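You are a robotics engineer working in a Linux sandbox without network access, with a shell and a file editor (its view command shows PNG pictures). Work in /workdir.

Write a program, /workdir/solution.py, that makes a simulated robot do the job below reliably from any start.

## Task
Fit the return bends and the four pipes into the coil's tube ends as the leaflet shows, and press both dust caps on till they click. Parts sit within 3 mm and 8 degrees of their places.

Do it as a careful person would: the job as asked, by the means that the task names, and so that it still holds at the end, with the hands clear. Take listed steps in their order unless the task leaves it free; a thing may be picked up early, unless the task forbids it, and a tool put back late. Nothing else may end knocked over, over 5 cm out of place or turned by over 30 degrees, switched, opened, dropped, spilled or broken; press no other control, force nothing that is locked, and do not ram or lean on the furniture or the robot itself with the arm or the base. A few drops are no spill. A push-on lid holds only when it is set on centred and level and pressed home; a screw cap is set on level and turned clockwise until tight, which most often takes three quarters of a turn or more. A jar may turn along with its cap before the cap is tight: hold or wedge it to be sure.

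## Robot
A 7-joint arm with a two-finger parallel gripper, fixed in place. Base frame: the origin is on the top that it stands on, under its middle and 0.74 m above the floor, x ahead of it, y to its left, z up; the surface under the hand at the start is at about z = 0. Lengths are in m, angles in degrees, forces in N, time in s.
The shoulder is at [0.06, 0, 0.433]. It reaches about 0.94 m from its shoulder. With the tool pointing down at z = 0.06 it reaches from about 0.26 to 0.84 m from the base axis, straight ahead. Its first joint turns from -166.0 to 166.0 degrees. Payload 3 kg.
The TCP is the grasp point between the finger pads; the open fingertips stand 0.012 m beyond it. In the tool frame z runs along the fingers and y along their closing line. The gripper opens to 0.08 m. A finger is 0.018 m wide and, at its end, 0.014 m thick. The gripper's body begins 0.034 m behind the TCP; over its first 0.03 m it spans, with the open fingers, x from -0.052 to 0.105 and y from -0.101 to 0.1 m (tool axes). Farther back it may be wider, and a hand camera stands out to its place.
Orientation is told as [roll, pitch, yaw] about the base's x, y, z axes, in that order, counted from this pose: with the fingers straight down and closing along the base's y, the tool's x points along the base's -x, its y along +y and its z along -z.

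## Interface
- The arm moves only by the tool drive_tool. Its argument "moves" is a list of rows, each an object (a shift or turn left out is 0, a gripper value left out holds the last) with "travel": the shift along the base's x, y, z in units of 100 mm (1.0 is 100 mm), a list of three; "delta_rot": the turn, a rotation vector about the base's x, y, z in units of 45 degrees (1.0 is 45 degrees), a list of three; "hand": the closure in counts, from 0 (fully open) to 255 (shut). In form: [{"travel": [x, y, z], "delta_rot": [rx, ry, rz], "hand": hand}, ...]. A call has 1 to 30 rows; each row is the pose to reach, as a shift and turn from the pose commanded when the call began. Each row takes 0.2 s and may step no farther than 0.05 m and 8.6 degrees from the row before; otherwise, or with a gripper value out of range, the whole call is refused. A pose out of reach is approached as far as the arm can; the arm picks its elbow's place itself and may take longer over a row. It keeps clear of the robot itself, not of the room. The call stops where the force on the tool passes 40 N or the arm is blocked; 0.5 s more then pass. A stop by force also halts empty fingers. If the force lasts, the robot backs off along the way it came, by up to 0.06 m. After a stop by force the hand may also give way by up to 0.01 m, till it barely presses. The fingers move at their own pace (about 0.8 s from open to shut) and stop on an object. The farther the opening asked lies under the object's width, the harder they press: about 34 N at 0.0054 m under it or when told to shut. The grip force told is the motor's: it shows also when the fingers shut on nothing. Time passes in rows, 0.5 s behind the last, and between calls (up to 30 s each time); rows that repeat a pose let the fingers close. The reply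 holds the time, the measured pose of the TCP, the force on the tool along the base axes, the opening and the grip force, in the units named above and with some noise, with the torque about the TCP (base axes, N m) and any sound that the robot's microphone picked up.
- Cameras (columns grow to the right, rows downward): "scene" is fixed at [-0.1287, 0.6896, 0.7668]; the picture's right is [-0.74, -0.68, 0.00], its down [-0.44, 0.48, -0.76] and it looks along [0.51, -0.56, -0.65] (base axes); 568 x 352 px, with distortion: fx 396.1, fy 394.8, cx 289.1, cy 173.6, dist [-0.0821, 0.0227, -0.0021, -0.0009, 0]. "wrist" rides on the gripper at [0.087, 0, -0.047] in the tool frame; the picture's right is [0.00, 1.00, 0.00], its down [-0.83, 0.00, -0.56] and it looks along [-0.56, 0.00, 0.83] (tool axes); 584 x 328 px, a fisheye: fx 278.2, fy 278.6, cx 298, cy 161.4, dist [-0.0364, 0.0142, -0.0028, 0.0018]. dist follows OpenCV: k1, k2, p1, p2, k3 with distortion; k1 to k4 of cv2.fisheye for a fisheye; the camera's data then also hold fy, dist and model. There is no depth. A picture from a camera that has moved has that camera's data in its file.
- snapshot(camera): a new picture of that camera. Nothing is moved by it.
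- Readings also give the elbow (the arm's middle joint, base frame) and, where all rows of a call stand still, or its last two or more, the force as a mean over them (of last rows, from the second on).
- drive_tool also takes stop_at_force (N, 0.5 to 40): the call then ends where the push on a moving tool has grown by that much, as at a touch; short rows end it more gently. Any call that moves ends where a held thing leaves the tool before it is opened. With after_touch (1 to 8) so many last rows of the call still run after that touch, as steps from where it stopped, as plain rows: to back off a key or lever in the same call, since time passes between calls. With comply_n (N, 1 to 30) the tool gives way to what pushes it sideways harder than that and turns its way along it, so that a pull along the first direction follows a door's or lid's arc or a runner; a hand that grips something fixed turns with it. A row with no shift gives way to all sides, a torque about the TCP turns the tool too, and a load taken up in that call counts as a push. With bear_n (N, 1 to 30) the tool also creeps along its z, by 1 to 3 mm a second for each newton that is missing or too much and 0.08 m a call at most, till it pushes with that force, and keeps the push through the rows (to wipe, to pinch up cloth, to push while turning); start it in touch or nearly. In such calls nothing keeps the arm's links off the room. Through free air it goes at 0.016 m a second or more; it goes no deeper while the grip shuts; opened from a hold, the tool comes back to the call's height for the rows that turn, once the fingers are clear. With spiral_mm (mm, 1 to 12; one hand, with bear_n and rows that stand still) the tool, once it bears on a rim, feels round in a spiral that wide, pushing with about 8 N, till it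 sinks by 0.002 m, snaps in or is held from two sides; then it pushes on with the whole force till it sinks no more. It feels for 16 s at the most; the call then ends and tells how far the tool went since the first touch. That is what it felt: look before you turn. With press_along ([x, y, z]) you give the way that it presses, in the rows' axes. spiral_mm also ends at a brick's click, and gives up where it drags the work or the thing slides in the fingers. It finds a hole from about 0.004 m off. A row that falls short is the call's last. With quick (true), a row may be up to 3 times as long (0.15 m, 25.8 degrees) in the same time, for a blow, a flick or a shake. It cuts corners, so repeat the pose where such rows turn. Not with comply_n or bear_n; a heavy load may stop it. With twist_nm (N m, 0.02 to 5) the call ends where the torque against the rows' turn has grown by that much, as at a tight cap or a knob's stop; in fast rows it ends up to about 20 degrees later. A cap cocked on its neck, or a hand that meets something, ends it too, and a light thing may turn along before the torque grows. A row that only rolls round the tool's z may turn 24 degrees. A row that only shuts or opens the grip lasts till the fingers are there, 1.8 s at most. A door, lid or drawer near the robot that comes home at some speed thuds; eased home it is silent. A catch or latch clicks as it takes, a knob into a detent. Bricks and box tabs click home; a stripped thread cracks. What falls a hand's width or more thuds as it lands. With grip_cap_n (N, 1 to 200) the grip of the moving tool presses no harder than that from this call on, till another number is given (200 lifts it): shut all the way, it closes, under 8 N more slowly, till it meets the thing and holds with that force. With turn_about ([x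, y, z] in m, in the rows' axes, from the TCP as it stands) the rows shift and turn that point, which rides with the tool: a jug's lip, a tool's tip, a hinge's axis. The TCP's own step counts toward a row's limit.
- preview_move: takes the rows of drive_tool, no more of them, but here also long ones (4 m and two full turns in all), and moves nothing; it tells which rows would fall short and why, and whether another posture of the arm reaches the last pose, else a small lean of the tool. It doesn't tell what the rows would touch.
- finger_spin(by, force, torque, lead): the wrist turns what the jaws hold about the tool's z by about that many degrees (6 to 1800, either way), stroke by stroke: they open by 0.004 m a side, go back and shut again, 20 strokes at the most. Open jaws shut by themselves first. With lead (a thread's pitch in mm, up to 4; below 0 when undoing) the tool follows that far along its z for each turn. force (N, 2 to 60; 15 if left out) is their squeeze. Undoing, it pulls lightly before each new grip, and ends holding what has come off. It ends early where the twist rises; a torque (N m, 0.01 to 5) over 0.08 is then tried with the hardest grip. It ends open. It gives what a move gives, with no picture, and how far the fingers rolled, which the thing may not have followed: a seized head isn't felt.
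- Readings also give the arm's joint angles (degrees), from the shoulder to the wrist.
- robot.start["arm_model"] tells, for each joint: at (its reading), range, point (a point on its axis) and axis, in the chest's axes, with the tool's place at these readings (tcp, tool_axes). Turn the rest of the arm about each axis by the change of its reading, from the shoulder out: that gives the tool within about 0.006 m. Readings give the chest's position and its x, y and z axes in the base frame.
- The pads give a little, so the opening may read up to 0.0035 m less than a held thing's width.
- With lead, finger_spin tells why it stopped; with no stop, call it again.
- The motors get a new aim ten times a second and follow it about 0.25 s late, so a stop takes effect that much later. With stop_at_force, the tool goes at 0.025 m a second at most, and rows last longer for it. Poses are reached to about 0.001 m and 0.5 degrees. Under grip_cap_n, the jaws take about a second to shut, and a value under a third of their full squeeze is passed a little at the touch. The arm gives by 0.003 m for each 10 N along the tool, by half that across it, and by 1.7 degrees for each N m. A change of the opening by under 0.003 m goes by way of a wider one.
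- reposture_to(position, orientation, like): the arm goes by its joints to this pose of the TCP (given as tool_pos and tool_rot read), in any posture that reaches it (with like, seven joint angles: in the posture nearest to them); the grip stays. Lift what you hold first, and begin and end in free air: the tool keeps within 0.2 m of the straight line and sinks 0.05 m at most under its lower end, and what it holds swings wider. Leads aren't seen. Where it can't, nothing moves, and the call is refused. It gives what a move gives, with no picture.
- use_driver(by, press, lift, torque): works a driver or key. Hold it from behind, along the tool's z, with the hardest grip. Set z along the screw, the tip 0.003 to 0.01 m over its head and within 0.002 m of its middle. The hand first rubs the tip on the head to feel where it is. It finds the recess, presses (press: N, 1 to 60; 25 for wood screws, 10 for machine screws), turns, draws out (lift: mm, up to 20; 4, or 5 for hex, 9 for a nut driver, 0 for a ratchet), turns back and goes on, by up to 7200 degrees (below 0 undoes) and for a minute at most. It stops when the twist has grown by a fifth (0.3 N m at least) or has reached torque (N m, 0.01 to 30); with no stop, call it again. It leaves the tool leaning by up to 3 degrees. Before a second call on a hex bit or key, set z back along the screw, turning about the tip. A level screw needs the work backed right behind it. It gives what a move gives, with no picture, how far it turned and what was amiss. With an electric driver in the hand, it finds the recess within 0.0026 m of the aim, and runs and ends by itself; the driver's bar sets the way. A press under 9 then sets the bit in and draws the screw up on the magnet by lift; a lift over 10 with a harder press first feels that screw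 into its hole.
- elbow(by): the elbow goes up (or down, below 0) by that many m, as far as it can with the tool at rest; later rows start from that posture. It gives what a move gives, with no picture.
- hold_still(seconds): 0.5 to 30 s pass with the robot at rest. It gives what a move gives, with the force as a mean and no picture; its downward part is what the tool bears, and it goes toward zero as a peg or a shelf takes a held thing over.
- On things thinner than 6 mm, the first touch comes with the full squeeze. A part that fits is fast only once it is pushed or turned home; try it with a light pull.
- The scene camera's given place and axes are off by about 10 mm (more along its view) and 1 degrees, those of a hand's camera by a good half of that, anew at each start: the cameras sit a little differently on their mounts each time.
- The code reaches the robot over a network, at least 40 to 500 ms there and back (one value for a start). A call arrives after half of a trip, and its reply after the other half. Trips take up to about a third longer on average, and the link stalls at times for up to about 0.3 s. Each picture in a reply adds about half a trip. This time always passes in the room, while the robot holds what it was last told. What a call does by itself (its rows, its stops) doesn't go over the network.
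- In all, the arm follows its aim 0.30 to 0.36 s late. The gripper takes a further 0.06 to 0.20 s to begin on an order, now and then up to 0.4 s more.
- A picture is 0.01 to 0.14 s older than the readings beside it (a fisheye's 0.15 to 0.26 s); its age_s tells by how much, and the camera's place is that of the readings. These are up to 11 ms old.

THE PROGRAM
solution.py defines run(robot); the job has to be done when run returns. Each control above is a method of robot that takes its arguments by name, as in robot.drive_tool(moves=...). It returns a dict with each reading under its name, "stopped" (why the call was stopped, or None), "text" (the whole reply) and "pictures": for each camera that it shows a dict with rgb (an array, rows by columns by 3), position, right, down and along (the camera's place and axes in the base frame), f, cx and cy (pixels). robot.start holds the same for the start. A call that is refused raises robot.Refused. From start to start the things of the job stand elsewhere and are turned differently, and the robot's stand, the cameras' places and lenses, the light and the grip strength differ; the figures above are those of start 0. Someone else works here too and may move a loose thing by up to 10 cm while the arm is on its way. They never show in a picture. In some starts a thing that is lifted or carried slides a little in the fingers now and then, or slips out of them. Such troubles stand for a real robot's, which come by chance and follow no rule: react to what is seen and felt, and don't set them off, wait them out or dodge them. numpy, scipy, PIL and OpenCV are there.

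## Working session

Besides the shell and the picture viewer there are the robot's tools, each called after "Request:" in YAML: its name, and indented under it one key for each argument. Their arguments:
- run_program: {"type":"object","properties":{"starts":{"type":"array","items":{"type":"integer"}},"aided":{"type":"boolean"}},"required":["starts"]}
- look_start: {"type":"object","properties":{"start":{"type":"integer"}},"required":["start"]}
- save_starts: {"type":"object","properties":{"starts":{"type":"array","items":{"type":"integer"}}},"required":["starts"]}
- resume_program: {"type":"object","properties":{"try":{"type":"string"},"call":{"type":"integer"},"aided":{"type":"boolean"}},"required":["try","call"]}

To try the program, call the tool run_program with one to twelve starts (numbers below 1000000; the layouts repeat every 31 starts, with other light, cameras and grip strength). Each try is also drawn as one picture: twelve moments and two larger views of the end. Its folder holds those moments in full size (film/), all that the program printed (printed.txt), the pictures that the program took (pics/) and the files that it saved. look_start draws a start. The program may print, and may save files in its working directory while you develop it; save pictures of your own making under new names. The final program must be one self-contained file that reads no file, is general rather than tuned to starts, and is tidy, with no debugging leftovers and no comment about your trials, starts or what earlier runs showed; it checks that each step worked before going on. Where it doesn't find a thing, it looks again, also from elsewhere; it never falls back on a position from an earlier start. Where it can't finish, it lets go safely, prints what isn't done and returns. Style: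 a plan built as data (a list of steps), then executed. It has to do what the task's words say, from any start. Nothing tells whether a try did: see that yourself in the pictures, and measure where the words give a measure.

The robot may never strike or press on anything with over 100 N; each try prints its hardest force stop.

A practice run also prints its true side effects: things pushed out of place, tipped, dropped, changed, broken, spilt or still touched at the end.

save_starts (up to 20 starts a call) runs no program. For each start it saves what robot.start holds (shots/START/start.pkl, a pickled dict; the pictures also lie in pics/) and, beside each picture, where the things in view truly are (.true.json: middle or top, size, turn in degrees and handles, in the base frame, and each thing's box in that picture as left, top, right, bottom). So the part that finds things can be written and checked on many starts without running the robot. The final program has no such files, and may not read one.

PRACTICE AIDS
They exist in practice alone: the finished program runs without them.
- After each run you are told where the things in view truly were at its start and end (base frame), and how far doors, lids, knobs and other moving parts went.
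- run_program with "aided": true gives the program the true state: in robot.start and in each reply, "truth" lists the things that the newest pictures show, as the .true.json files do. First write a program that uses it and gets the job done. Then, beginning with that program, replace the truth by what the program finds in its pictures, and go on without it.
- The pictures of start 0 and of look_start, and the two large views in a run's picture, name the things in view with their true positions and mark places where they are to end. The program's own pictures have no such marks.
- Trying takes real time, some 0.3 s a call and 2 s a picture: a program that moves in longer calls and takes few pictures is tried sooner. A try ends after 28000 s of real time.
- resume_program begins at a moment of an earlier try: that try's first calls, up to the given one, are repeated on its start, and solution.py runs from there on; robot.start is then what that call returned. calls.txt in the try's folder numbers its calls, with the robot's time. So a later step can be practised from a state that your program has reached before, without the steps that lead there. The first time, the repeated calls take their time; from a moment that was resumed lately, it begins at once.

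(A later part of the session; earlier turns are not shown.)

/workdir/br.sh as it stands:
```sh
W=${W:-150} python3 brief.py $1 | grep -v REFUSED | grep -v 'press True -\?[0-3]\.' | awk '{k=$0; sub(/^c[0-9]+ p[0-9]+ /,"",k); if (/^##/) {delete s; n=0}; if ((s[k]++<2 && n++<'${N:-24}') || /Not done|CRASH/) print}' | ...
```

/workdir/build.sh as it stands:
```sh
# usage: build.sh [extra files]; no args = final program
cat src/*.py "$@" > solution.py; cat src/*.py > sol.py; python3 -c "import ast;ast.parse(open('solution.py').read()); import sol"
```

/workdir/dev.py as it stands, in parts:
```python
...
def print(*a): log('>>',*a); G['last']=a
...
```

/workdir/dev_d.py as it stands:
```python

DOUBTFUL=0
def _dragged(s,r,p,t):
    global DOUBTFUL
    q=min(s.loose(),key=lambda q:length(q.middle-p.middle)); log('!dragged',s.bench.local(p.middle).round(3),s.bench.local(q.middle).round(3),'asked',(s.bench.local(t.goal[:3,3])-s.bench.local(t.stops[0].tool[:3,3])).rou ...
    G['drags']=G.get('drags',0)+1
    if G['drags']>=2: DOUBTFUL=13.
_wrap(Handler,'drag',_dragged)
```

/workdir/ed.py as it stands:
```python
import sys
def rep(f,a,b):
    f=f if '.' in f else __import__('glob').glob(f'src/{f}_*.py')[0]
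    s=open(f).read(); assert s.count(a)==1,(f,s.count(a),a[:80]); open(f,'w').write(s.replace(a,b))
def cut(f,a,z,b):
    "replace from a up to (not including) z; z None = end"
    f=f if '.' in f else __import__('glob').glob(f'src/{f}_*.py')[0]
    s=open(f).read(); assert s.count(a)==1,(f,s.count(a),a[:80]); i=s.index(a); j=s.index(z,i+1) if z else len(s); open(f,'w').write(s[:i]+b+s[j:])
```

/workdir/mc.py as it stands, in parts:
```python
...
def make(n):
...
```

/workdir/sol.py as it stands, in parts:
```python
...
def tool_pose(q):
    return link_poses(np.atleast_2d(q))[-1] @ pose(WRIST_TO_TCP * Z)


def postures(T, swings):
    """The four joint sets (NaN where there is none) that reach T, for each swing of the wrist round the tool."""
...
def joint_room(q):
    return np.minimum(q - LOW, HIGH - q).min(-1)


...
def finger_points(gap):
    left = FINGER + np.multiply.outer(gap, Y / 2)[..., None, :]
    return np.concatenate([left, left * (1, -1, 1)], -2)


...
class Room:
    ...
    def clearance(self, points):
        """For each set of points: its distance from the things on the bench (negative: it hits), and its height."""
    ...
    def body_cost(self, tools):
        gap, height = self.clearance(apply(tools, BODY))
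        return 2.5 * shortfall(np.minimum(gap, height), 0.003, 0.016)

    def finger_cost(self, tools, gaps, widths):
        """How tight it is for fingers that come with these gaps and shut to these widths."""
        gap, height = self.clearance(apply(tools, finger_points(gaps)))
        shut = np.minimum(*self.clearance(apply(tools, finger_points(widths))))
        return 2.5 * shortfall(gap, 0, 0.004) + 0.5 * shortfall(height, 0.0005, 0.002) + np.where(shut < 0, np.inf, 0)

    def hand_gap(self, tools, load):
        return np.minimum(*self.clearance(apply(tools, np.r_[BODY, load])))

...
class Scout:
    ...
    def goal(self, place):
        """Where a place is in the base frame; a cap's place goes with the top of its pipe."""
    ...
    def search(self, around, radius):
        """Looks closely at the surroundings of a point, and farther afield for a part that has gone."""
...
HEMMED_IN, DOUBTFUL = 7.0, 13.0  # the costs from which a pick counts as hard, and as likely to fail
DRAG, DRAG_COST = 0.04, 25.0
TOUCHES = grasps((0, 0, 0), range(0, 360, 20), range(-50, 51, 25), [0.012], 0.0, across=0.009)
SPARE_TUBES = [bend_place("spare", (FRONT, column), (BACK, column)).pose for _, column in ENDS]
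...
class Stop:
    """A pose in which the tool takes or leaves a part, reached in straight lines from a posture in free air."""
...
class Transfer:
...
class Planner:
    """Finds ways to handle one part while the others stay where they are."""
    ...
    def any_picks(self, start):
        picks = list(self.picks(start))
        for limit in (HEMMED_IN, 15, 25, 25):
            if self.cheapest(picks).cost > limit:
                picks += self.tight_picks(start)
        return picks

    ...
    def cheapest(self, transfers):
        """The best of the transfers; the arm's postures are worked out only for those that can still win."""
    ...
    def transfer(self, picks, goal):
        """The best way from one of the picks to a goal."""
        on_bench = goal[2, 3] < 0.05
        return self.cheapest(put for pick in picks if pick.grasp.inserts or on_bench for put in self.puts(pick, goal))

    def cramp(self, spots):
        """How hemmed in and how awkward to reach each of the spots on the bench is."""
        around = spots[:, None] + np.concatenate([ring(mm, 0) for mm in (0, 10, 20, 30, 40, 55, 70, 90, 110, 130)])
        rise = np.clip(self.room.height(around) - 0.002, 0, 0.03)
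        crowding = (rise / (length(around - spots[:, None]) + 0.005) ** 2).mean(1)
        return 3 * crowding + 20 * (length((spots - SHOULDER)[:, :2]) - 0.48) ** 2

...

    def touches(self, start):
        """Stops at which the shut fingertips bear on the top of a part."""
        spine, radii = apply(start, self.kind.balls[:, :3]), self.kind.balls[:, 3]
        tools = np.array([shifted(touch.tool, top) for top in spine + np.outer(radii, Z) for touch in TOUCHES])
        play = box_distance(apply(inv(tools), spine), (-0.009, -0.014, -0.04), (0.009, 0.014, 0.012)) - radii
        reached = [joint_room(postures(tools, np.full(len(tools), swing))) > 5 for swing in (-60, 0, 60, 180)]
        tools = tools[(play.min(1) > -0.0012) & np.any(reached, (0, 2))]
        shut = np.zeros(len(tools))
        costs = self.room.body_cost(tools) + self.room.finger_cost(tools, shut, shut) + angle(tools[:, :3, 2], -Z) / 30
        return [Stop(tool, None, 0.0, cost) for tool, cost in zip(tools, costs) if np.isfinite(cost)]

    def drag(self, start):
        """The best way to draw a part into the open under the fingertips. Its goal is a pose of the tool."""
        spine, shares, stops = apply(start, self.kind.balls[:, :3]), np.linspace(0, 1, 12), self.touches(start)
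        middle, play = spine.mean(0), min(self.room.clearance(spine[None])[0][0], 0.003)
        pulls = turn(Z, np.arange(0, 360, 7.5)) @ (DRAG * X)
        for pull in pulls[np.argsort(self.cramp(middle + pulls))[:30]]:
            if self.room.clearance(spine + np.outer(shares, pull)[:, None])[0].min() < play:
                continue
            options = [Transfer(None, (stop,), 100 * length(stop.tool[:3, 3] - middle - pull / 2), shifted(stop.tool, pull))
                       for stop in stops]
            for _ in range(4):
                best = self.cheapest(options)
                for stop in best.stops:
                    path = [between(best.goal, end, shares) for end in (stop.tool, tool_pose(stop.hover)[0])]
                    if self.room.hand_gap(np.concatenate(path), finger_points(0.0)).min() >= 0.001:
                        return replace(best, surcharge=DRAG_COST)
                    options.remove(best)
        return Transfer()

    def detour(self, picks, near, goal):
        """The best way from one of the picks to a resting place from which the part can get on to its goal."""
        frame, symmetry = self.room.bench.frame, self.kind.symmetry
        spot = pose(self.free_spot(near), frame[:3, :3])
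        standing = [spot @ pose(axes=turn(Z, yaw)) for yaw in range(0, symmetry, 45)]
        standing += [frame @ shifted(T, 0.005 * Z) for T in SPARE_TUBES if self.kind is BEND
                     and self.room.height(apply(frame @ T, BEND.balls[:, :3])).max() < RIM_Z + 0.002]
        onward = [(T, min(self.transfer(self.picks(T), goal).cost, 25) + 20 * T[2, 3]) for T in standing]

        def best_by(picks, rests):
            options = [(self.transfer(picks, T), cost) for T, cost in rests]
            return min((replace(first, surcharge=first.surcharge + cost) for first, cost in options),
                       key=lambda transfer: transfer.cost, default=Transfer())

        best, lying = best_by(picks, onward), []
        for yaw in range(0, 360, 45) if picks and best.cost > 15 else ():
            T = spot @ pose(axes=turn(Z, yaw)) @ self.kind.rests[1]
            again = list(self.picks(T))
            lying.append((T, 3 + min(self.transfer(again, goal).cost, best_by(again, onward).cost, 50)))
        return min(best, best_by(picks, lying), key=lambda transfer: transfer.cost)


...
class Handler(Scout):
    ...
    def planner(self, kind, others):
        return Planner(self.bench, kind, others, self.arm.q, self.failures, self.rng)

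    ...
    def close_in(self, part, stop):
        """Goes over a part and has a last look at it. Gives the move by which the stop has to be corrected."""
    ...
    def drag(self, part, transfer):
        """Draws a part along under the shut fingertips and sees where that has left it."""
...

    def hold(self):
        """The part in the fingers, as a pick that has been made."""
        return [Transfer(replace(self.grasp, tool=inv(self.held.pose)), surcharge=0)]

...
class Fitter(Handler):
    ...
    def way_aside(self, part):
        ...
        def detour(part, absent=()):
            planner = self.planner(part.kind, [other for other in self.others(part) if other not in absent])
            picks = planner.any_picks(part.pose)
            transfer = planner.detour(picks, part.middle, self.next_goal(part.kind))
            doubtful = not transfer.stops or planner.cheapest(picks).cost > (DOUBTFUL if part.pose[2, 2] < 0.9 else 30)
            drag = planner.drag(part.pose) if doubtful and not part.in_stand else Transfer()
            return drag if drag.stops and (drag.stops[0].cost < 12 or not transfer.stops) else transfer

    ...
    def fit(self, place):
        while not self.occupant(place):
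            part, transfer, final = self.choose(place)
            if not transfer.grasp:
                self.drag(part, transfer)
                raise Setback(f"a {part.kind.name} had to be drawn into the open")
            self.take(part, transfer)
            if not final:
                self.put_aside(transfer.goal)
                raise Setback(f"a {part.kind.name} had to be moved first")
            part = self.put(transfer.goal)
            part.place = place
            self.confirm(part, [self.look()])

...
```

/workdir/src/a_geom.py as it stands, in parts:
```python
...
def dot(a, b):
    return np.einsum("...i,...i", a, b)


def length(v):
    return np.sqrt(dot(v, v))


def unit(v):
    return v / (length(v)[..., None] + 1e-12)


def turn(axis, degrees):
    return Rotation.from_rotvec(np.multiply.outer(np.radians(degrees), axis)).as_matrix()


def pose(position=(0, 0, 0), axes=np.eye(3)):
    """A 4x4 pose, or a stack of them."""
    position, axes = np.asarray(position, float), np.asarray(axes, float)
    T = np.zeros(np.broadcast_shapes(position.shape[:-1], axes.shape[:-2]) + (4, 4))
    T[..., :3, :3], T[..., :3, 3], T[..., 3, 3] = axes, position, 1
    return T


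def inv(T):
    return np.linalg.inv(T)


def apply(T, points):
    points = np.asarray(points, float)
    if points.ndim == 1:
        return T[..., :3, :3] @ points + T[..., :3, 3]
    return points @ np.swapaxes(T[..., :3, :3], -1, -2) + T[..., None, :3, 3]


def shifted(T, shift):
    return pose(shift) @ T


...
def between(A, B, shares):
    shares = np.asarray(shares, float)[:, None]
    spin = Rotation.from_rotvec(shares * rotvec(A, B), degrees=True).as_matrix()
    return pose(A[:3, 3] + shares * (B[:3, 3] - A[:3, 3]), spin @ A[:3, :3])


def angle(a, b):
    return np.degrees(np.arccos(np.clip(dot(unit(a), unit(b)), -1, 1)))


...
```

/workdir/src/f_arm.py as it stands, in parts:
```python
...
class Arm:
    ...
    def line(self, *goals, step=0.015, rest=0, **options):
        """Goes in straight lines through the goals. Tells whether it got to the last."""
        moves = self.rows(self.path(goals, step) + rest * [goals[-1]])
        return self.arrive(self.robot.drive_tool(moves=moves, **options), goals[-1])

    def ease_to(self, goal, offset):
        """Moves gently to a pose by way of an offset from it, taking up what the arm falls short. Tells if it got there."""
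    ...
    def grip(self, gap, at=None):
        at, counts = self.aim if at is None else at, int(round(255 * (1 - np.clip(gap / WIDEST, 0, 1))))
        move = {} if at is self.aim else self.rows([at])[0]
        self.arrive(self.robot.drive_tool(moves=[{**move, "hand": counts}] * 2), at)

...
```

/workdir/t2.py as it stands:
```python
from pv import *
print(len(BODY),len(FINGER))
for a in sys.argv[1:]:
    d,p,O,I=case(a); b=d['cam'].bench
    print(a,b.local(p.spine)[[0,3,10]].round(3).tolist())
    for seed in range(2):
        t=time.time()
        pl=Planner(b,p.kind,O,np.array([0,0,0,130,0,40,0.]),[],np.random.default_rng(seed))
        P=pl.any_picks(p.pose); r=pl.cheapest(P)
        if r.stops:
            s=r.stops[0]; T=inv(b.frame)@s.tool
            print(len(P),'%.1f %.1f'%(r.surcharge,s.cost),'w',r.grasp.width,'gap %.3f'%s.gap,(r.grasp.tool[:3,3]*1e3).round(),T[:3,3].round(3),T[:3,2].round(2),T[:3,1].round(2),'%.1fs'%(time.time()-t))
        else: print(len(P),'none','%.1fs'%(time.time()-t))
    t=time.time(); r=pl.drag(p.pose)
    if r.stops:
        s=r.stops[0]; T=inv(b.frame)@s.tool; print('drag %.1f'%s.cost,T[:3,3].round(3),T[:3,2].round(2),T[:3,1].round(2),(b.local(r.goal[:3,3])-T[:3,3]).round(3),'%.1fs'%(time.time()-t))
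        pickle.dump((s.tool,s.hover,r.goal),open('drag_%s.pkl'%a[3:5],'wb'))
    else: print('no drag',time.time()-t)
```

Request:
run_program:
  starts: [76,71,72,93,64,65,78,81,85,87]

```text
start 76: the program ran to its end; ended at 1887 s after 974 calls; force stops 0; side effects: none; picture: runs/028_start76/film.png
truly, at the start (base frame, m): thin inlet pipe middle [0.3, 0.58, 0.044], turned -90.0 degrees; outlet pipe middle [0.35, 0.58, 0.039], turned -90.0 degrees; thin inlet pipe middle [0.3, -0.18, 0.044], turned -90.0 degrees; outlet pipe middle [0.35, -0.18, 0.039], turned -90.0 degrees; return bend middle [0.388, 0.32, 0.022], turned 144.0 degrees; return bend middle [0.201, 0.076, 0.03], turned -73.0 degrees; return bend middle [0.179, 0.275, 0.026], turned 9.0 degrees; return bend middle [0.4, 0.26, 0.022], turned -70.0 degrees; return bend middle [0.357, 0.381, 0.022], turned 61.0 degrees; return bend middle [0.377, 0.087, 0.022], turned -132.0 degrees; return bend middle [0.129, 0.659, 0.022], turned -122.0 degrees; return bend middle [0.212, -0.201, 0.022], turned 145.0 degrees; return bend middle [0.179, 0.408, 0.026], turned -177.0 degrees; return bend middle [0.338, 0.023, 0.006], turned 13.0 degrees; dust cap middle [0.092, 0.519, 0.008], turned 135.0 degrees; dust cap middle [0.392, 0.004, 0.008], turned -162.0 degrees
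truly, at the end (base frame, m): thin inlet pipe middle [0.236, 0.033, 0.1], turned -90.0 degrees; outlet pipe middle [0.264, 0.367, 0.095], turned -31.0 degrees; thin inlet pipe middle [0.236, 0.383, 0.1], turned -30.0 degrees; outlet pipe middle [0.264, 0.018, 0.095], turned -90.0 degrees; return bend middle [0.236, 0.081, 0.084], turned 90.0 degrees; return bend middle [0.236, 0.271, 0.084], turned -90.0 degrees; return bend middle [0.264, 0.256, 0.084], turned -90.0 degrees; return bend middle [0.236, 0.145, 0.084], turned -90.0 degrees; return bend middle [0.25, 0.216, 0.084], turned 150.0 degrees; return bend middle [0.264, 0.319, 0.084], turned -90.0 degrees; return bend middle [0.264, 0.065, 0.084], turned -90.0 degrees; return bend middle [0.25, 0.184, 0.084], turned 150.0 degrees; return bend middle [0.264, 0.128, 0.084], turned -90.0 degrees; return bend middle [0.236, 0.335, 0.084], turned 91.0 degrees; dust cap middle [0.264, 0.018, 0.124], turned 105.0 degrees; dust cap middle [0.264, 0.367, 0.124], turned -47.0 degrees
('All the parts are in their places, and both caps have clicked.',)

start 71: the program ran to its end; ended at 1664 s after 783 calls; force stops 0; side effects: none; picture: runs/028_start71/film.png
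truly, at the start (base frame, m): thin inlet pipe middle [0.35, 0.13, 0.044], turned -90.0 degrees; outlet pipe middle [0.4, 0.13, 0.039], turned -90.0 degrees; thin inlet pipe middle [0.35, -0.63, 0.044], turned -90.0 degrees; outlet pipe middle [0.4, -0.63, 0.039], turned -90.0 degrees; return bend middle [0.196, 0.156, 0.022], turned 75.0 degrees; return bend middle [0.151, -0.573, 0.022], turned 56.0 degrees; return bend middle [0.375, 0.222, 0.022], turned 122.0 degrees; return bend middle [0.222, -0.38, 0.006], turned -85.0 degrees; return bend middle [0.214, -0.165, 0.006], turned -103.0 degrees; return bend middle [0.38, -0.753, 0.022], turned -30.0 degrees; return bend middle [0.2, -0.098, 0.022], turned 136.0 degrees; return bend middle [0.188, -0.654, 0.022], turned 177.0 degrees; return bend middle [0.445, -0.303, 0.022], turned -3.0 degrees; return bend middle [0.381, -0.695, 0.022], turned -111.0 degrees; dust cap middle [0.388, -0.305, 0.008], turned 102.0 degrees; dust cap middle [0.454, -0.721, 0.008], turned 24.0 degrees
truly, at the end (base frame, m): thin inlet pipe middle [0.286, -0.417, 0.1], turned -90.0 degrees; outlet pipe middle [0.314, -0.433, 0.095], turned 150.0 degrees; thin inlet pipe middle [0.286, -0.067, 0.1], turned 89.0 degrees; outlet pipe middle [0.314, -0.083, 0.095], turned -90.0 degrees; return bend middle [0.314, -0.131, 0.084], turned 90.0 degrees; return bend middle [0.286, -0.179, 0.084], turned 90.0 degrees; return bend middle [0.314, -0.195, 0.084], turned 90.0 degrees; return bend middle [0.286, -0.306, 0.084], turned 90.0 degrees; return bend middle [0.286, -0.115, 0.084], turned -90.0 degrees; return bend middle [0.314, -0.385, 0.084], turned 90.0 degrees; return bend middle [0.286, -0.369, 0.084], turned 90.0 degrees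; return bend middle [0.3, -0.234, 0.084], turned -29.0 degrees; return bend middle [0.3, -0.266, 0.084], turned -30.0 degrees; return bend middle [0.314, -0.321, 0.084], turned -90.0 degrees; dust cap middle [0.314, -0.083, 0.124], turned 77.0 degrees; dust cap middle [0.314, -0.433, 0.124], turned 169.0 degrees
('All the parts are in their places, and both caps have clicked.',)

start 72: the program ran to its end; ended at 1265 s after 641 calls; force stops 0; side effects: none; picture: runs/028_start72/film.png
truly, at the start (base frame, m): thin inlet pipe middle [0.35, 0.43, 0.044], turned -90.0 degrees; outlet pipe middle [0.4, 0.43, 0.039], turned -90.0 degrees; thin inlet pipe middle [0.35, -0.33, 0.044], turned -90.0 degrees; outlet pipe middle [0.4, -0.33, 0.039], turned -90.0 degrees; return bend middle [0.415, 0.052, 0.022], turned 108.0 degrees; return bend middle [0.192, -0.269, 0.022], turned 86.0 degrees; return bend middle [0.181, 0.29, 0.022], turned -51.0 degrees; return bend middle [0.403, -0.003, 0.022], turned -147.0 degrees; return bend middle [0.384, 0.499, 0.022], turned 24.0 degrees; return bend middle [0.252, -0.345, 0.022], turned 7.0 degrees; return bend middle [0.206, 0.364, 0.022], turned 14.0 degrees; return bend middle [0.4, -0.087, 0.022], turned -139.0 degrees; return bend middle [0.089, 0.379, 0.022], turned 29.0 degrees; return bend middle [0.357, -0.19, 0.006], turned 36.0 degrees; dust cap middle [0.161, 0.117, 0.008], turned -52.0 degrees; circuit chart middle [0.571, 0.299, 0.133], turned -98.0 degrees
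truly, at the end (base frame, m): thin inlet pipe middle [0.286, -0.117, 0.1], turned -90.0 degrees; outlet pipe middle [0.314, 0.217, 0.095], turned -29.0 degrees; thin inlet pipe middle [0.286, 0.233, 0.1], turned -150.0 degrees; outlet pipe middle [0.314, -0.133, 0.095], turned -90.0 degrees; return bend middle [0.286, 0.122, 0.084], turned 90.0 degrees; return bend middle [0.286, -0.069, 0.084], turned 90.0 degrees; return bend middle [0.314, 0.106, 0.084], turned -90.0 degrees; return bend middle [0.314, -0.085, 0.084], turned 90.0 degrees; return bend middle [0.3, 0.066, 0.084], turned -30.0 degrees; return bend middle [0.314, -0.021, 0.084], turned 90.0 degrees; return bend middle [0.286, -0.006, 0.084], turned 90.0 degrees; return bend middle [0.3, 0.034, 0.084], turned 150.0 degrees; return bend middle [0.314, 0.169, 0.084], turned 90.0 degrees; return bend middle [0.286, 0.185, 0.084], turned -89.0 degrees; dust cap middle [0.314, 0.217, 0.124], turned -26.0 degrees; dust cap middle [0.314, -0.132, 0.124], turned 40.0 degrees
('All the parts are in their places, and both caps have clicked.',)

start 93: the program ran to its end; ended at 884 s after 469 calls; force stops 0; side effects: none; picture: runs/028_start93/film.png
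truly, at the start (base frame, m): thin inlet pipe middle [0.35, 0.43, 0.044], turned -90.0 degrees; outlet pipe middle [0.4, 0.43, 0.039], turned -90.0 degrees; thin inlet pipe middle [0.35, -0.33, 0.044], turned -90.0 degrees; outlet pipe middle [0.4, -0.33, 0.039], turned -90.0 degrees; return bend middle [0.445, 0.182, 0.022], turned 167.0 degrees; return bend middle [0.248, -0.372, 0.022], turned -41.0 degrees; return bend middle [0.272, 0.425, 0.022], turned 19.0 degrees; return bend middle [0.418, -0.113, 0.022], turned 14.0 degrees; return bend middle [0.186, 0.33, 0.022], turned -67.0 degrees; return bend middle [0.34, -0.427, 0.022], turned 51.0 degrees; return bend middle [0.457, 0.044, 0.022], turned 36.0 degrees; return bend middle [0.469, -0.036, 0.022], turned -138.0 degrees; return bend middle [0.355, 0.139, 0.027], turned 21.0 degrees; return bend middle [0.404, -0.442, 0.022], turned -96.0 degrees; dust cap middle [0.41, 0.259, 0.008], turned -19.0 degrees; leaflet middle [0.61, -0.194, 0.133], turned -91.0 degrees
truly, at the end (base frame, m): thin inlet pipe middle [0.286, -0.117, 0.1], turned -90.0 degrees; outlet pipe middle [0.314, 0.217, 0.095], turned -30.0 degrees; thin inlet pipe middle [0.286, 0.233, 0.1], turned -150.0 degrees; outlet pipe middle [0.314, -0.132, 0.095], turned -90.0 degrees; return bend middle [0.314, 0.169, 0.084], turned -90.0 degrees; return bend middle [0.286, 0.121, 0.084], turned -90.0 degrees; return bend middle [0.3, 0.066, 0.084], turned -31.0 degrees; return bend middle [0.3, 0.034, 0.084], turned -30.0 degrees; return bend middle [0.286, 0.185, 0.084], turned -90.0 degrees; return bend middle [0.314, 0.106, 0.084], turned 90.0 degrees; return bend middle [0.286, -0.069, 0.084], turned 90.0 degrees; return bend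 middle [0.314, -0.021, 0.084], turned -90.0 degrees; return bend middle [0.286, -0.005, 0.084], turned 90.0 degrees; return bend middle [0.314, -0.085, 0.084], turned -90.0 degrees; dust cap middle [0.314, 0.217, 0.124], turned -106.0 degrees; dust cap middle [0.314, -0.132, 0.124], turned 11.0 degrees
('All the parts are in their places, and both caps have clicked.',)

start 64: the program ran to its end; ended at 900 s after 529 calls; force stops 0; side effects: none; picture: runs/028_start64/film.png
truly, at the start (base frame, m): thin inlet pipe middle [0.764, 0.339, 0.044], turned -135.0 degrees; outlet pipe middle [0.799, 0.304, 0.039], turned -135.0 degrees; thin inlet pipe middle [0.226, -0.198, 0.044], turned -135.0 degrees; outlet pipe middle [0.262, -0.233, 0.039], turned -135.0 degrees; return bend middle [0.727, 0.362, 0.022], turned -28.0 degrees; return bend middle [0.226, -0.292, 0.022], turned -6.0 degrees; return bend middle [0.367, 0.26, 0.022], turned -72.0 degrees; return bend middle [0.43, 0.191, 0.022], turned 151.0 degrees; return bend middle [0.498, 0.229, 0.027], turned -6.0 degrees; return bend middle [0.576, 0.013, 0.022], turned -64.0 degrees; return bend middle [0.69, 0.151, 0.022], turned -74.0 degrees; return bend middle [0.127, -0.171, 0.022], turned -144.0 degrees; return bend middle [0.714, 0.443, 0.022], turned -165.0 degrees; return bend middle [0.503, -0.033, 0.022], turned 96.0 degrees; dust cap middle [0.596, 0.501, 0.008], turned -85.0 degrees; dust cap middle [0.291, 0.093, 0.008], turned 109.0 degrees
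truly, at the end (base frame, m): thin inlet pipe middle [0.579, 0.245, 0.1], turned 135.0 degrees; outlet pipe middle [0.34, -0.033, 0.095], turned -15.0 degrees; thin inlet pipe middle [0.332, -0.002, 0.1], turned -75.0 degrees; outlet pipe middle [0.587, 0.214, 0.095], turned -75.0 degrees; return bend middle [0.411, 0.076, 0.084], turned 46.0 degrees; return bend middle [0.366, 0.032, 0.084], turned 44.0 degrees; return bend middle [0.5, 0.166, 0.084], turned -135.0 degrees; return bend middle [0.374, 0.001, 0.084], turned 45.0 degrees; return bend middle [0.448, 0.095, 0.084], turned -75.0 degrees; return bend middle [0.554, 0.18, 0.084], turned -135.0 degrees; return bend middle [0.419, 0.046, 0.084], turned 45.0 degrees; return bend middle [0.471, 0.117, 0.084], turned -75.0 degrees; return bend middle [0.545, 0.211, 0.084], turned 45.0 degrees; return bend middle [0.509, 0.136, 0.084], turned 45.0 degrees; dust cap middle [0.587, 0.214, 0.124], turned -80.0 degrees; dust cap middle [0.34, -0.033, 0.124], turned 105.0 degrees
('All the parts are in their places, and both caps have clicked.',)

start 65: the program ran to its end; ended at 1242 s after 720 calls; force stops 0; side effects: none; picture: runs/028_start65/film.png
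truly, at the start (base frame, m): thin inlet pipe middle [0.693, 0.198, 0.044], turned -135.0 degrees; outlet pipe middle [0.728, 0.162, 0.039], turned -135.0 degrees; thin inlet pipe middle [0.155, -0.339, 0.044], turned -135.0 degrees; outlet pipe middle [0.191, -0.375, 0.039], turned -135.0 degrees; return bend middle [0.345, 0.202, 0.022], turned 101.0 degrees; return bend middle [0.187, -0.181, 0.022], turned -60.0 degrees; return bend middle [0.559, 0.424, 0.022], turned -124.0 degrees; return bend middle [0.397, -0.183, 0.022], turned 86.0 degrees; return bend middle [0.66, 0.37, 0.022], turned 54.0 degrees; return bend middle [0.071, -0.239, 0.022], turned 17.0 degrees; return bend middle [0.502, -0.094, 0.022], turned -8.0 degrees; return bend middle [0.3, -0.246, 0.022], turned 86.0 degrees; return bend middle [0.464, 0.248, 0.022], turned 26.0 degrees; return bend middle [0.373, -0.245, 0.022], turned 133.0 degrees; dust cap middle [0.548, 0.295, 0.008], turned -91.0 degrees; circuit chart middle [0.743, -0.062, 0.133], turned -138.0 degrees
truly, at the end (base frame, m): thin inlet pipe middle [0.261, -0.144, 0.1], turned -163.0 degrees; outlet pipe middle [0.27, -0.174, 0.095], turned -134.0 degrees; thin inlet pipe middle [0.508, 0.103, 0.1], turned -75.0 degrees; outlet pipe middle [0.517, 0.073, 0.095], turned -75.0 degrees; return bend middle [0.4, -0.024, 0.084], turned -75.0 degrees; return bend middle [0.378, -0.047, 0.084], turned -75.0 degrees; return bend middle [0.483, 0.039, 0.084], turned -135.0 degrees; return bend middle [0.303, -0.141, 0.084], turned 45.0 degrees; return bend middle [0.43, 0.025, 0.084], turned 46.0 degrees; return bend middle [0.295, -0.11, 0.084], turned 45.0 degrees; return bend middle [0.475, 0.07, 0.084], turned 45.0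 degrees; return bend middle [0.438, -0.006, 0.084], turned 45.0 degrees; return bend middle [0.34, -0.065, 0.084], turned 45.0 degrees; return bend middle [0.348, -0.096, 0.084], turned -135.0 degrees; dust cap middle [0.517, 0.073, 0.124], turned -89.0 degrees; dust cap middle [0.27, -0.174, 0.124], turned 92.0 degrees
('All the parts are in their places, and both caps have clicked.',)

start 78: the program ran to its end; ended at 949 s after 542 calls; force stops 0; side effects: none; picture: runs/028_start78/film.png
truly, at the start (base frame, m): thin inlet pipe middle [0.622, 0.127, 0.044], turned -135.0 degrees; outlet pipe middle [0.658, 0.092, 0.039], turned -135.0 degrees; thin inlet pipe middle [0.085, -0.41, 0.044], turned -135.0 degrees; outlet pipe middle [0.12, -0.446, 0.039], turned -135.0 degrees; return bend middle [0.26, 0.136, 0.022], turned 118.0 degrees; return bend middle [0.175, -0.31, 0.022], turned 120.0 degrees; return bend middle [0.426, 0.175, 0.022], turned 135.0 degrees; return bend middle [0.113, -0.543, 0.022], turned 57.0 degrees; return bend middle [0.373, 0.038, 0.027], turned -44.0 degrees; return bend middle [0.323, -0.272, 0.022], turned -116.0 degrees; return bend middle [0.734, 0.125, 0.022], turned 3.0 degrees; return bend middle [0.255, -0.32, 0.022], turned 54.0 degrees; return bend middle [0.49, -0.079, 0.022], turned -104.0 degrees; dust cap middle [0.532, 0.253, 0.008], turned -15.0 degrees; dust cap middle [0.047, -0.462, 0.008], turned 11.0 degrees; circuit chart middle [0.693, -0.144, 0.133], turned -138.0 degrees
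truly, at the end (base frame, m): thin inlet pipe middle [0.191, -0.214, 0.1], turned -105.0 degrees; outlet pipe middle [0.446, 0.002, 0.095], turned -75.0 degrees; thin inlet pipe middle [0.438, 0.033, 0.1], turned -105.0 degrees; outlet pipe middle [0.199, -0.245, 0.095], turned -135.0 degrees; return bend middle [0.404, -0.001, 0.084], turned 45.0 degrees; return bend middle [0.412, -0.032, 0.084], turned -135.0 degrees; return bend middle [0.269, -0.136, 0.084], turned 45.0 degrees; return bend middle [0.359, -0.046, 0.084], turned -135.0 degrees; return bend middle [0.367, -0.077, 0.084], turned 45.0 degrees; return bend middle [0.329, -0.095, 0.084], turned -75.0 degrees; return bend middle [0.277, -0.166, 0.084], turned -135.0 degrees; return bend middle [0.224, -0.181, 0.084], turned 46.0 degrees; return bend middle [0.307, -0.117, 0.084], turned -75.0 degrees; return bend middle [0.233, -0.211, 0.084], turned 45.0 degrees; dust cap middle [0.446, 0.002, 0.124], turned -15.0 degrees; dust cap middle [0.199, -0.245, 0.124], turned 11.0 degrees
('All the parts are in their places, and both caps have clicked.',)

start 81: the program ran to its end; ended at 947 s after 524 calls; force stops 0; side effects: none; picture: runs/028_start81/film.png
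truly, at the start (base frame, m): thin inlet pipe middle [0.693, 0.198, 0.044], turned -135.0 degrees; outlet pipe middle [0.728, 0.162, 0.039], turned -135.0 degrees; outlet pipe middle [0.191, -0.375, 0.039], turned -135.0 degrees; return bend middle [0.464, -0.062, 0.026], turned 146.0 degrees; return bend middle [0.516, -0.096, 0.022], turned 58.0 degrees; return bend middle [0.623, 0.314, 0.022], turned 15.0 degrees; return bend middle [0.193, -0.473, 0.022], turned -172.0 degrees; return bend middle [0.563, 0.265, 0.022], turned -68.0 degrees; return bend middle [0.086, -0.252, 0.022], turned -128.0 degrees; return bend middle [0.352, 0.206, 0.022], turned -68.0 degrees; return bend middle [0.216, -0.009, 0.022], turned 103.0 degrees; return bend middle [0.708, 0.306, 0.022], turned 36.0 degrees; return bend middle [0.4, -0.193, 0.022], turned -163.0 degrees; dust cap middle [0.817, 0.246, 0.008], turned -145.0 degrees; dust cap middle [0.261, -0.033, 0.008], turned 43.0 degrees
truly, at the end (base frame, m): outlet pipe middle [0.517, 0.073, 0.095], turned -75.0 degrees; thin inlet pipe middle [0.508, 0.103, 0.1], turned -75.0 degrees; return bend middle [0.348, -0.096, 0.084], turned -135.0 degrees; return bend middle [0.4, -0.024, 0.084], turned 106.0 degrees; return bend middle [0.483, 0.039, 0.084], turned 45.0 degrees; return bend middle [0.303, -0.141, 0.084], turned 45.0 degrees; return bend middle [0.438, -0.006, 0.084], turned -135.0 degrees; return bend middle [0.295, -0.11, 0.084], turned -135.0 degrees; return bend middle [0.475, 0.07, 0.084], turned -135.0 degrees; return bend middle [0.378, -0.047, 0.084], turned 106.0 degrees; return bend middle [0.34, -0.065, 0.084], turned 45.0 degrees; return bend middle [0.43, 0.025, 0.084], turned -135.0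 degrees; dust cap middle [0.517, 0.073, 0.124], turned 39.0 degrees; circuit chart middle [0.801, -0.01, 0.133], turned -131.0 degrees
('All the parts are in their places, and both caps have clicked.',)

start 85: the program ran to its end; ended at 930 s after 537 calls; force stops 0; side effects: none; picture: runs/028_start85/film.png
truly, at the start (base frame, m): thin inlet pipe middle [0.156, 0.339, 0.044], turned -45.0 degrees; outlet pipe middle [0.191, 0.375, 0.039], turned -45.0 degrees; thin inlet pipe middle [0.693, -0.198, 0.044], turned -45.0 degrees; outlet pipe middle [0.728, -0.163, 0.039], turned -45.0 degrees; return bend middle [0.202, -0.031, 0.022], turned 6.0 degrees; return bend middle [0.471, 0.092, 0.022], turned 59.0 degrees; return bend middle [0.421, 0.129, 0.022], turned -40.0 degrees; return bend middle [0.776, -0.266, 0.022], turned -157.0 degrees; return bend middle [0.424, 0.196, 0.022], turned 132.0 degrees; return bend middle [0.514, 0.061, 0.022], turned -59.0 degrees; return bend middle [0.1, 0.315, 0.022], turned 47.0 degrees; return bend middle [0.602, 0.012, 0.022], turned 53.0 degrees; return bend middle [0.023, 0.39, 0.022], turned 29.0 degrees; return bend middle [0.552, -0.039, 0.027], turned -147.0 degrees; dust cap middle [0.267, 0.002, 0.008], turned -153.0 degrees; dust cap middle [0.674, -0.272, 0.008], turned 64.0 degrees
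truly, at the end (base frame, m): thin inlet pipe middle [0.25, 0.155, 0.1], turned -16.0 degrees; outlet pipe middle [0.528, -0.084, 0.095], turned 13.0 degrees; thin inlet pipe middle [0.497, -0.092, 0.1], turned -46.0 degrees; outlet pipe middle [0.281, 0.163, 0.095], turned -45.0 degrees; return bend middle [0.494, -0.05, 0.084], turned -45.0 degrees; return bend middle [0.359, 0.084, 0.084], turned -45.0 degrees; return bend middle [0.329, 0.076, 0.084], turned -45.0 degrees; return bend middle [0.418, -0.014, 0.084], turned 135.0 degrees; return bend middle [0.378, 0.047, 0.084], turned 15.0 degrees; return bend middle [0.284, 0.121, 0.084], turned 135.0 degrees; return bend middle [0.314, 0.129, 0.084], turned -45.0 degrees; return bend middle [0.449, -0.005, 0.084], turned -45.0 degrees; return bend middle [0.463, -0.058, 0.084], turned -45.0 degrees; return bend middle [0.4, 0.024, 0.084], turned -165.0 degrees; dust cap middle [0.528, -0.084, 0.124], turned -159.0 degrees; dust cap middle [0.281, 0.163, 0.124], turned 60.0 degrees
('All the parts are in their places, and both caps have clicked.',)

start 87: the program ran to its end; ended at 993 s after 584 calls; force stops 0; side effects: none; picture: runs/028_start87/film.png
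truly, at the start (base frame, m): thin inlet pipe middle [0.693, 0.198, 0.044], turned -135.0 degrees; outlet pipe middle [0.728, 0.162, 0.039], turned -135.0 degrees; thin inlet pipe middle [0.155, -0.339, 0.044], turned -135.0 degrees; outlet pipe middle [0.191, -0.375, 0.039], turned -135.0 degrees; return bend middle [0.536, -0.078, 0.022], turned 172.0 degrees; return bend middle [0.367, -0.27, 0.022], turned 51.0 degrees; return bend middle [0.601, -0.014, 0.022], turned -26.0 degrees; return bend middle [0.268, -0.241, 0.022], turned 10.0 degrees; return bend middle [0.492, 0.251, 0.022], turned 104.0 degrees; return bend middle [0.31, 0.067, 0.022], turned -93.0 degrees; return bend middle [0.709, 0.263, 0.022], turned 32.0 degrees; return bend middle [0.447, -0.09, 0.022], turned -20.0 degrees; return bend middle [0.517, 0.294, 0.022], turned -43.0 degrees; return bend middle [0.465, -0.157, 0.022], turned -163.0 degrees; dust cap middle [0.753, 0.122, 0.008], turned 7.0 degrees
truly, at the end (base frame, m): thin inlet pipe middle [0.261, -0.144, 0.1], turned -164.0 degrees; outlet pipe middle [0.27, -0.174, 0.095], turned -135.0 degrees; thin inlet pipe middle [0.508, 0.103, 0.1], turned -139.0 degrees; return bend middle [0.378, -0.047, 0.084], turned -75.0 degrees; return bend middle [0.475, 0.07, 0.084], turned 45.0 degrees; return bend middle [0.348, -0.096, 0.084], turned 45.0 degrees; return bend middle [0.295, -0.11, 0.084], turned 45.0 degrees; return bend middle [0.438, -0.006, 0.084], turned 45.0 degrees; return bend middle [0.4, -0.024, 0.084], turned -75.0 degrees; return bend middle [0.34, -0.065, 0.084], turned 45.0 degrees; return bend middle [0.303, -0.141, 0.084], turned 45.0 degrees; return bend middle [0.483, 0.039, 0.084], turned 45.0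 degrees; return bend middle [0.43, 0.025, 0.084], turned 45.0 degrees; dust cap middle [0.517, 0.073, 0.124], turned 8.0 degrees; dust cap middle [0.27, -0.174, 0.124], turned -142.0 degrees; circuit chart middle [0.777, -0.049, 0.133], turned -132.0 degrees
('All the parts are in their places, and both caps have clicked.',)
```

```bash
cd /workdir; N=16 sh br.sh
```

```text
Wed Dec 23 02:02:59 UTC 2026
## 64 L2 spirals 1  804 c527 p61 end cpu 82
## 65 L3 spirals 2  999 c720 p84 end cpu 127
c141 p23 == back 2 [.121 .039 .023] t0 cost 1.4 .2 .2 w12 [-1 0 40] tilt15
c155 p24  reposture_to the held thing left the tool[.7 -.5 .7] [10.5 5.5 -27.8 164.9 -32.1 20.1 -30.6]
c155 p24 >> the bend slipped out of the fingers
c331 p39 == front 4 [.125 -.105 .006] t90 cost 26.0 1.1 DETOUR DRAG [.127 -.051 .024]
c357 p43 !dragged [.125 -.105 .006] [.127 -.101 .006] asked [.005 .04 0]
c357 p43 >> a bend had to be drawn into the open
c357 p43 == front 4 [.127 -.101 .006] t90 cost 26.0 1.1 DETOUR DRAG [.135 -.048 .024]
c382 p47 !dragged [.127 -.101 .006] [.125 -.097 .006] asked [-0 .04 0]
c382 p47 >> a bend had to be drawn into the open
c382 p47 == front 4 [.125 -.097 .006] t90 cost 14.2 .5 .3 w52 [0 10 14] tilt103 DETOUR [-.19 .24 .01] t90
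c418 p51 == front 4 [-.186 .264 .006] t90 cost 3.2 .3 3.6 w44 [0 10 25] tilt70
c442 p52 press False 8.8
c443 p52 >> the bend does not go down all the way
## 71 L9 spirals 0 1225 c782 p100 end cpu 175
c65 p20 == across 1 [-.1 .152 .023] t0 cost 4.4 3.8 .2 w12 [0 -0 42] tilt31 DETOUR [-.21 -.25 0] t0
c110 p27 == across 1 [-.087 .085 .006] t90 cost 25.0 5.1 DETOUR DRAG [-.124 .049 .024]
c136 p31 !dragged [-.087 .085 .006] [-.091 .083 .006] asked [-.035 -.02 0]
c136 p31 >> a bend had to be drawn into the open
c145 p34 == across 1 [-.092 .083 .006] t90 cost 25.0 5.0 DETOUR DRAG [-.124 .04 .024]
c168 p38 !dragged [-.091 .084 .006] [-.096 .079 .006] asked [-.02 -.035 0]
c168 p38 >> a bend had to be drawn into the open
c178 p41 == across 1 [-.096 .079 .006] t90 cost 11.4 7.7 .3 w52 [2 8 17] tilt90 DETOUR [-.23 -.17 .01] t90
c455 p63 == front 4 [-.214 -.155 .006] t90 cost 7.6 .7 .4 w44 [0 8 22] tilt80 DETOUR [0 -.17 .07] t0
c480 p64 press True -5.0
c493 p67 == front 4 [0 -.175 .084] t2 cost 1.2 .2 1.6 w44 [-0 -2 30] tilt20
c513 p68 press False 8.8
c514 p68 >> the bend does not go down all the way
## 72 L10 spirals 0 1038 c639 p84 end cpu 152
c68 p20 == across 1 dust cap [-.139 .067 .008] t0 cost 5.0 5.5 .3 w21 [0 0 22] tilt40 DETOUR [-.17 .43 0] t0
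c315 p42 == front 4 [.058 -.241 .006] t90 cost 26.0 .1 DETOUR DRAG [.112 -.232 .024]
c338 p46 !dragged [.057 -.241 .006] [.06 -.241 .006] asked [.039 .01 0]
c338 p46 >> a bend had to be drawn into the open
c338 p46 == front 4 [.06 -.241 .006] t90 cost 26.0 .4 DETOUR DRAG [.114 -.232 .024]
c360 p50 !dragged [.06 -.241 .006] [.063 -.24 .006] asked [.039 .01 0]
c360 p50 >> a bend had to be drawn into the open
c360 p50 == front 4 [.063 -.24 .006] t90 cost 14.5 2.0 .1 w52 [-3 10 19] tilt77 DETOUR [-.06 -.48 .01] t90
c398 p54 == front 4 [-.041 -.492 .006] t90 cost 7.4 .4 .4 w44 [0 10 22] tilt50 DETOUR [0 .17 .07] t0
## 76 L14 spirals 3 1531 c959 p119 end cpu 276
c71 p20 == across 1 [-.071 .075 .027] t12 cost 2.1 3.4 .2 w12 [-1 0 40] tilt15 DETOUR [-.21 .25 0] t0
c111 p27 == across 1 [-.05 -.124 .03] t2 cost 12.2 7.3 .3 w40 [0 3 43] tilt13 DETOUR [.11 -.52 0] t0
c172 p33 == across 2 [.107 .181 .023] t0 cost .4 .3 .4 w44 [0 1 26] tilt10
c194 p34 press False 12.1
c195 p34 >> the bend does not go down all the way
c254 p42 == back 1 [-.209 .252 .023] t0 cost 1.3 .1 .2 w44 [-0 -3 30] tilt30
c272 p43 press False 13.3
c273 p43 >> the bend does not go down all the way
c408 p57 == front 1 [.111 -.517 .023] t0 cost .6 .2 2.8 w44 [0 0 30] tilt0
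c429 p58 press False 11.9
c467 p64 == front 1 [-.21 .252 .023] t0 cost .7 .1 3.3 w44 [-0 -1 30] tilt10
c492 p65 press False 7.8
## 78 L16 spirals 0  846 c541 p61 end cpu 99
## 81 L19 spirals 0  807 c522 p61 end cpu 93
## 85 L23 spirals 0  820 c536 p61 end cpu 83
## 87 L25 spirals 3  859 c583 p68 end cpu 86
c423 p43 == left inlet pipe [.05 -.38 .033] t0 cost .5 .3 .5 w12 [1 1 44] tilt15
c437 p44  reposture_to the held thing left the tool[.3 -.4 -.3] [5.3 11.5 -25.3 150.7 -14.1 22.9 -48.2]
c437 p44 >> the thin inlet pipe slipped out of the fingers
c449 p47 stock missing ['thin inlet pipe']
## 93 L0 spirals 0  846 c469 p61 end cpu 120
```

```bash
cd /workdir; cp -r src src_028
cat > e1.py <<'E'
from ed import *
cut('h','    def touches(','    def detour(','''    def touches(self, start, count=20000):
        """Stops with the shut fingertips close beside a part, and the way in which each would press on it."""
        spine, radii = apply(start, self.kind.balls[:, :3]), self.kind.balls[:, 3]
        spots = self.rng.choice(spine, count) + self.rng.uniform(-1, 1, (count, 3)) * (0.022, 0.022, 0.004)
        tools = pose(spots) @ self.rng.choice([touch.tool for touch in TOUCHES], count)
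        balls = apply(inv(tools), spine)
        offsets = balls - np.clip(balls, (-0.009, -0.014, -0.04), (0.009, 0.014, 0.012))
        play = length(offsets) - radii
        normals = dot(tools[:, :3, :3], unit(offsets[np.arange(count), play.argmin(1)])[:, None])
        close = np.abs(play.min(1) - 0.0025) < 0.001
        tools, normals, shut = tools[close], normals[close], np.zeros(close.sum())
        costs = self.room.body_cost(tools) + self.room.finger_cost(tools, shut, shut) + angle(tools[:, :3, 2], -Z) / 30
        reached = np.any([joint_room(postures(tools, shut + swing)) > 5 for swing in (-60, 0, 60, 180)], (0, 2))
        return [(Stop(tools[n], None, 0.0, costs[n]), normals[n]) for n in np.flatnonzero(reached & np.isfinite(costs))]

    def shove(self, start):
        """The best way to push a part towards the open with the fingertips. Its goal is a pose of the tool."""
        spine, shares, touches = apply(start, self.kind.balls[:, :3]), np.linspace(0, 1, 12), self.touches(start)
        middle, play = spine.mean(0), min(self.room.clearance(spine[None])[0][0], 0.003)
        ways = turn(Z, np.arange(0, 360, 7.5)) @ X
        for way in ways[np.argsort(self.cramp(middle + SHOVE * ways))[:30]]:
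            if self.room.clearance(spine + np.outer(shares, SHOVE * way)[:, None])[0].min() < play:
                continue
            options = [Transfer(None, (stop,), 8 * (1 - normal @ way) + 200 * abs(np.cross(stop.tool[:3, 3] - middle, way)[2]),
                                shifted(stop.tool, SHOVE * way)) for stop, normal in touches if normal @ way > 0.38]
            for _ in range(8):
                best = self.cheapest(options)
                for stop in best.stops:
                    path = [between(best.goal, end, shares) for end in (stop.tool, tool_pose(stop.hover)[0])]
                    if self.room.hand_gap(np.concatenate(path), finger_points(0.0)).min() >= 0.001:
                        return replace(best, surcharge=SHOVE_COST)
                    options.remove(best)
        return Transfer()

''')
rep('h','DRAG, DRAG_COST =','SHOVE, SHOVE_COST =')
rep('h','range(0, 360, 20), range(-50, 51, 25)','range(0, 360, 10), range(-48, 49, 12)')
cut('i','    def drag(','    def hold(','''    def shove(self, part, transfer):
        """Pushes a part along with the shut fingertips and sees where that has left it."""
        arm, touch = self.arm, transfer.stops[0]
        correction = self.close_in(part, replace(touch, gap=0.06))
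        tool, hover = shifted(touch.tool, (correction @ touch.tool - touch.tool)[:3, 3] * (1, 1, 0)), arm.tool
        arm.grip(0)
        if arm.ease_to(tool, touch.lead):
            arm.line(transfer.goal @ inv(touch.tool) @ arm.aim, step=0.004, stop_at_force=6)
        arm.line(hover, stop_at_force=15)
        self.failures.append(touch.tool)
        self.parts.remove(part)
        self.search(transfer.goal[:3, 3], 0.07)

''')
rep('i','''            drag = planner.drag(part.pose) if doubtful and not part.in_stand else Transfer()
            return drag if drag.stops and (drag.stops[0].cost < 12 or not transfer.stops) else transfer''','''            shove = planner.shove(part.pose) if doubtful and not part.in_stand else Transfer()
            return shove if shove.stops and (shove.stops[0].cost < 12 or not transfer.stops) else transfer''')
rep('i','self.drag(part, transfer)','self.shove(part, transfer)')
rep('i','had to be drawn into','had to be pushed into')
E
python3 e1.py; sed -i "s/'drag',_dragged/'shove',_dragged/" dev_d.py; sed -i 's/pl.drag/pl.shove/; s/range(2)/range(0)/; s/^    t=time.time(); r=pl/    pl=Planner(b,p.kind,O,np.array([0,0,0,130,0,40,0.]),[],np.random.default_rng(0)); t=time.time(); r=pl/' t2.py; sh build.sh dev.py dev_d.py; python3 t2.py 25_39,33,b 25_39,54,b 25_43,73,b 25_43,80,b
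cat > t3.py <<'E'
from mc import *
for n in eval(sys.argv[1]):
    i,b,p,O=make(n); out=[]; t=time.time()
    for k in range(5):
        pl=Planner(b,p.kind,O,near,[],np.random.default_rng(0)); c=pl.cheapest(pl.any_picks(p.pose)); out.append('%s %.0f'%(p.middle[:2].round(2),c.cost))
        if c.cost<13: break
        s=pl.shove(p.pose)
        if not s.stops: out.append('STUCK'); break
        out.append('s%.0f'%s.stops[0].cost); p.pose=shifted(p.pose,.9*(s.goal-s.stops[0].tool)[:3,3])
    if len(out)>1: print(n,'L%d'%i,p.kind.name[-9:],*out,'%.0fs'%(time.time()-t),flush=True)
E
timeout 560 python3 t3.py "range(0,120,2)" > o1.txt & timeout 560 python3 t3.py "range(1,120,2)"; wait; cat o1.txt
```

```text
1111 282
25_39,33,b [[0.005, 0.056, 0.061], [0.006, 0.024, 0.061], [0.039, 0.041, 0.062]]
no drag 0.21721911430358887
25_39,54,b [[0.0, 0.056, 0.062], [0.001, 0.025, 0.062], [0.033, 0.041, 0.062]]
no drag 0.18741655349731445
25_43,73,b [[0.076, 0.397, 0.024], [0.083, 0.423, 0.008], [0.048, 0.417, 0.013]]
drag 2.3 [0.03  0.398 0.035] [ 0.13 -0.16 -0.98] [-0.77 -0.64  0.  ] [-0.    0.04  0.  ] 0.2s
25_43,80,b [[0.077, 0.388, 0.025], [0.097, 0.406, 0.008], [0.063, 0.418, 0.012]]
drag 3.4 [0.036 0.399 0.035] [ 0.13 -0.16 -0.98] [-0.77 -0.64  0.  ] [-0.005  0.04   0.   ] 0.2s
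3 L25 nlet pipe [ 0.08 -0.12] inf STUCK 15s
73 L25 nlet pipe [ 0.27 -0.04] 15 s5 [ 0.26 -0.01] 8 9s
101 L9 turn bend [ 0.21 -0.1 ] inf STUCK 14s
103 L17 nlet pipe [0.14 0.11] inf STUCK 14s
2 L25 tlet pipe [ 0.16 -0.11] inf STUCK 16s
4 L22 dust cap [ 0.65 -0.36] 16 s2 [ 0.64 -0.4 ] 9 12s
18 L27 nlet pipe [ 0.36 -0.06] inf s1 [ 0.35 -0.09] 3 14s
46 L15 turn bend [ 0.2  -0.14] 14 STUCK 4s
48 L4 nlet pipe [ 0.13 -0.08] inf STUCK 14s
58 L15 nlet pipe [ 0.22 -0.1 ] inf STUCK 15s
82 L22 tlet pipe [ 0.83 -0.47] inf STUCK 18s
106 L17 turn bend [0.48 0.77] inf STUCK 18s
```

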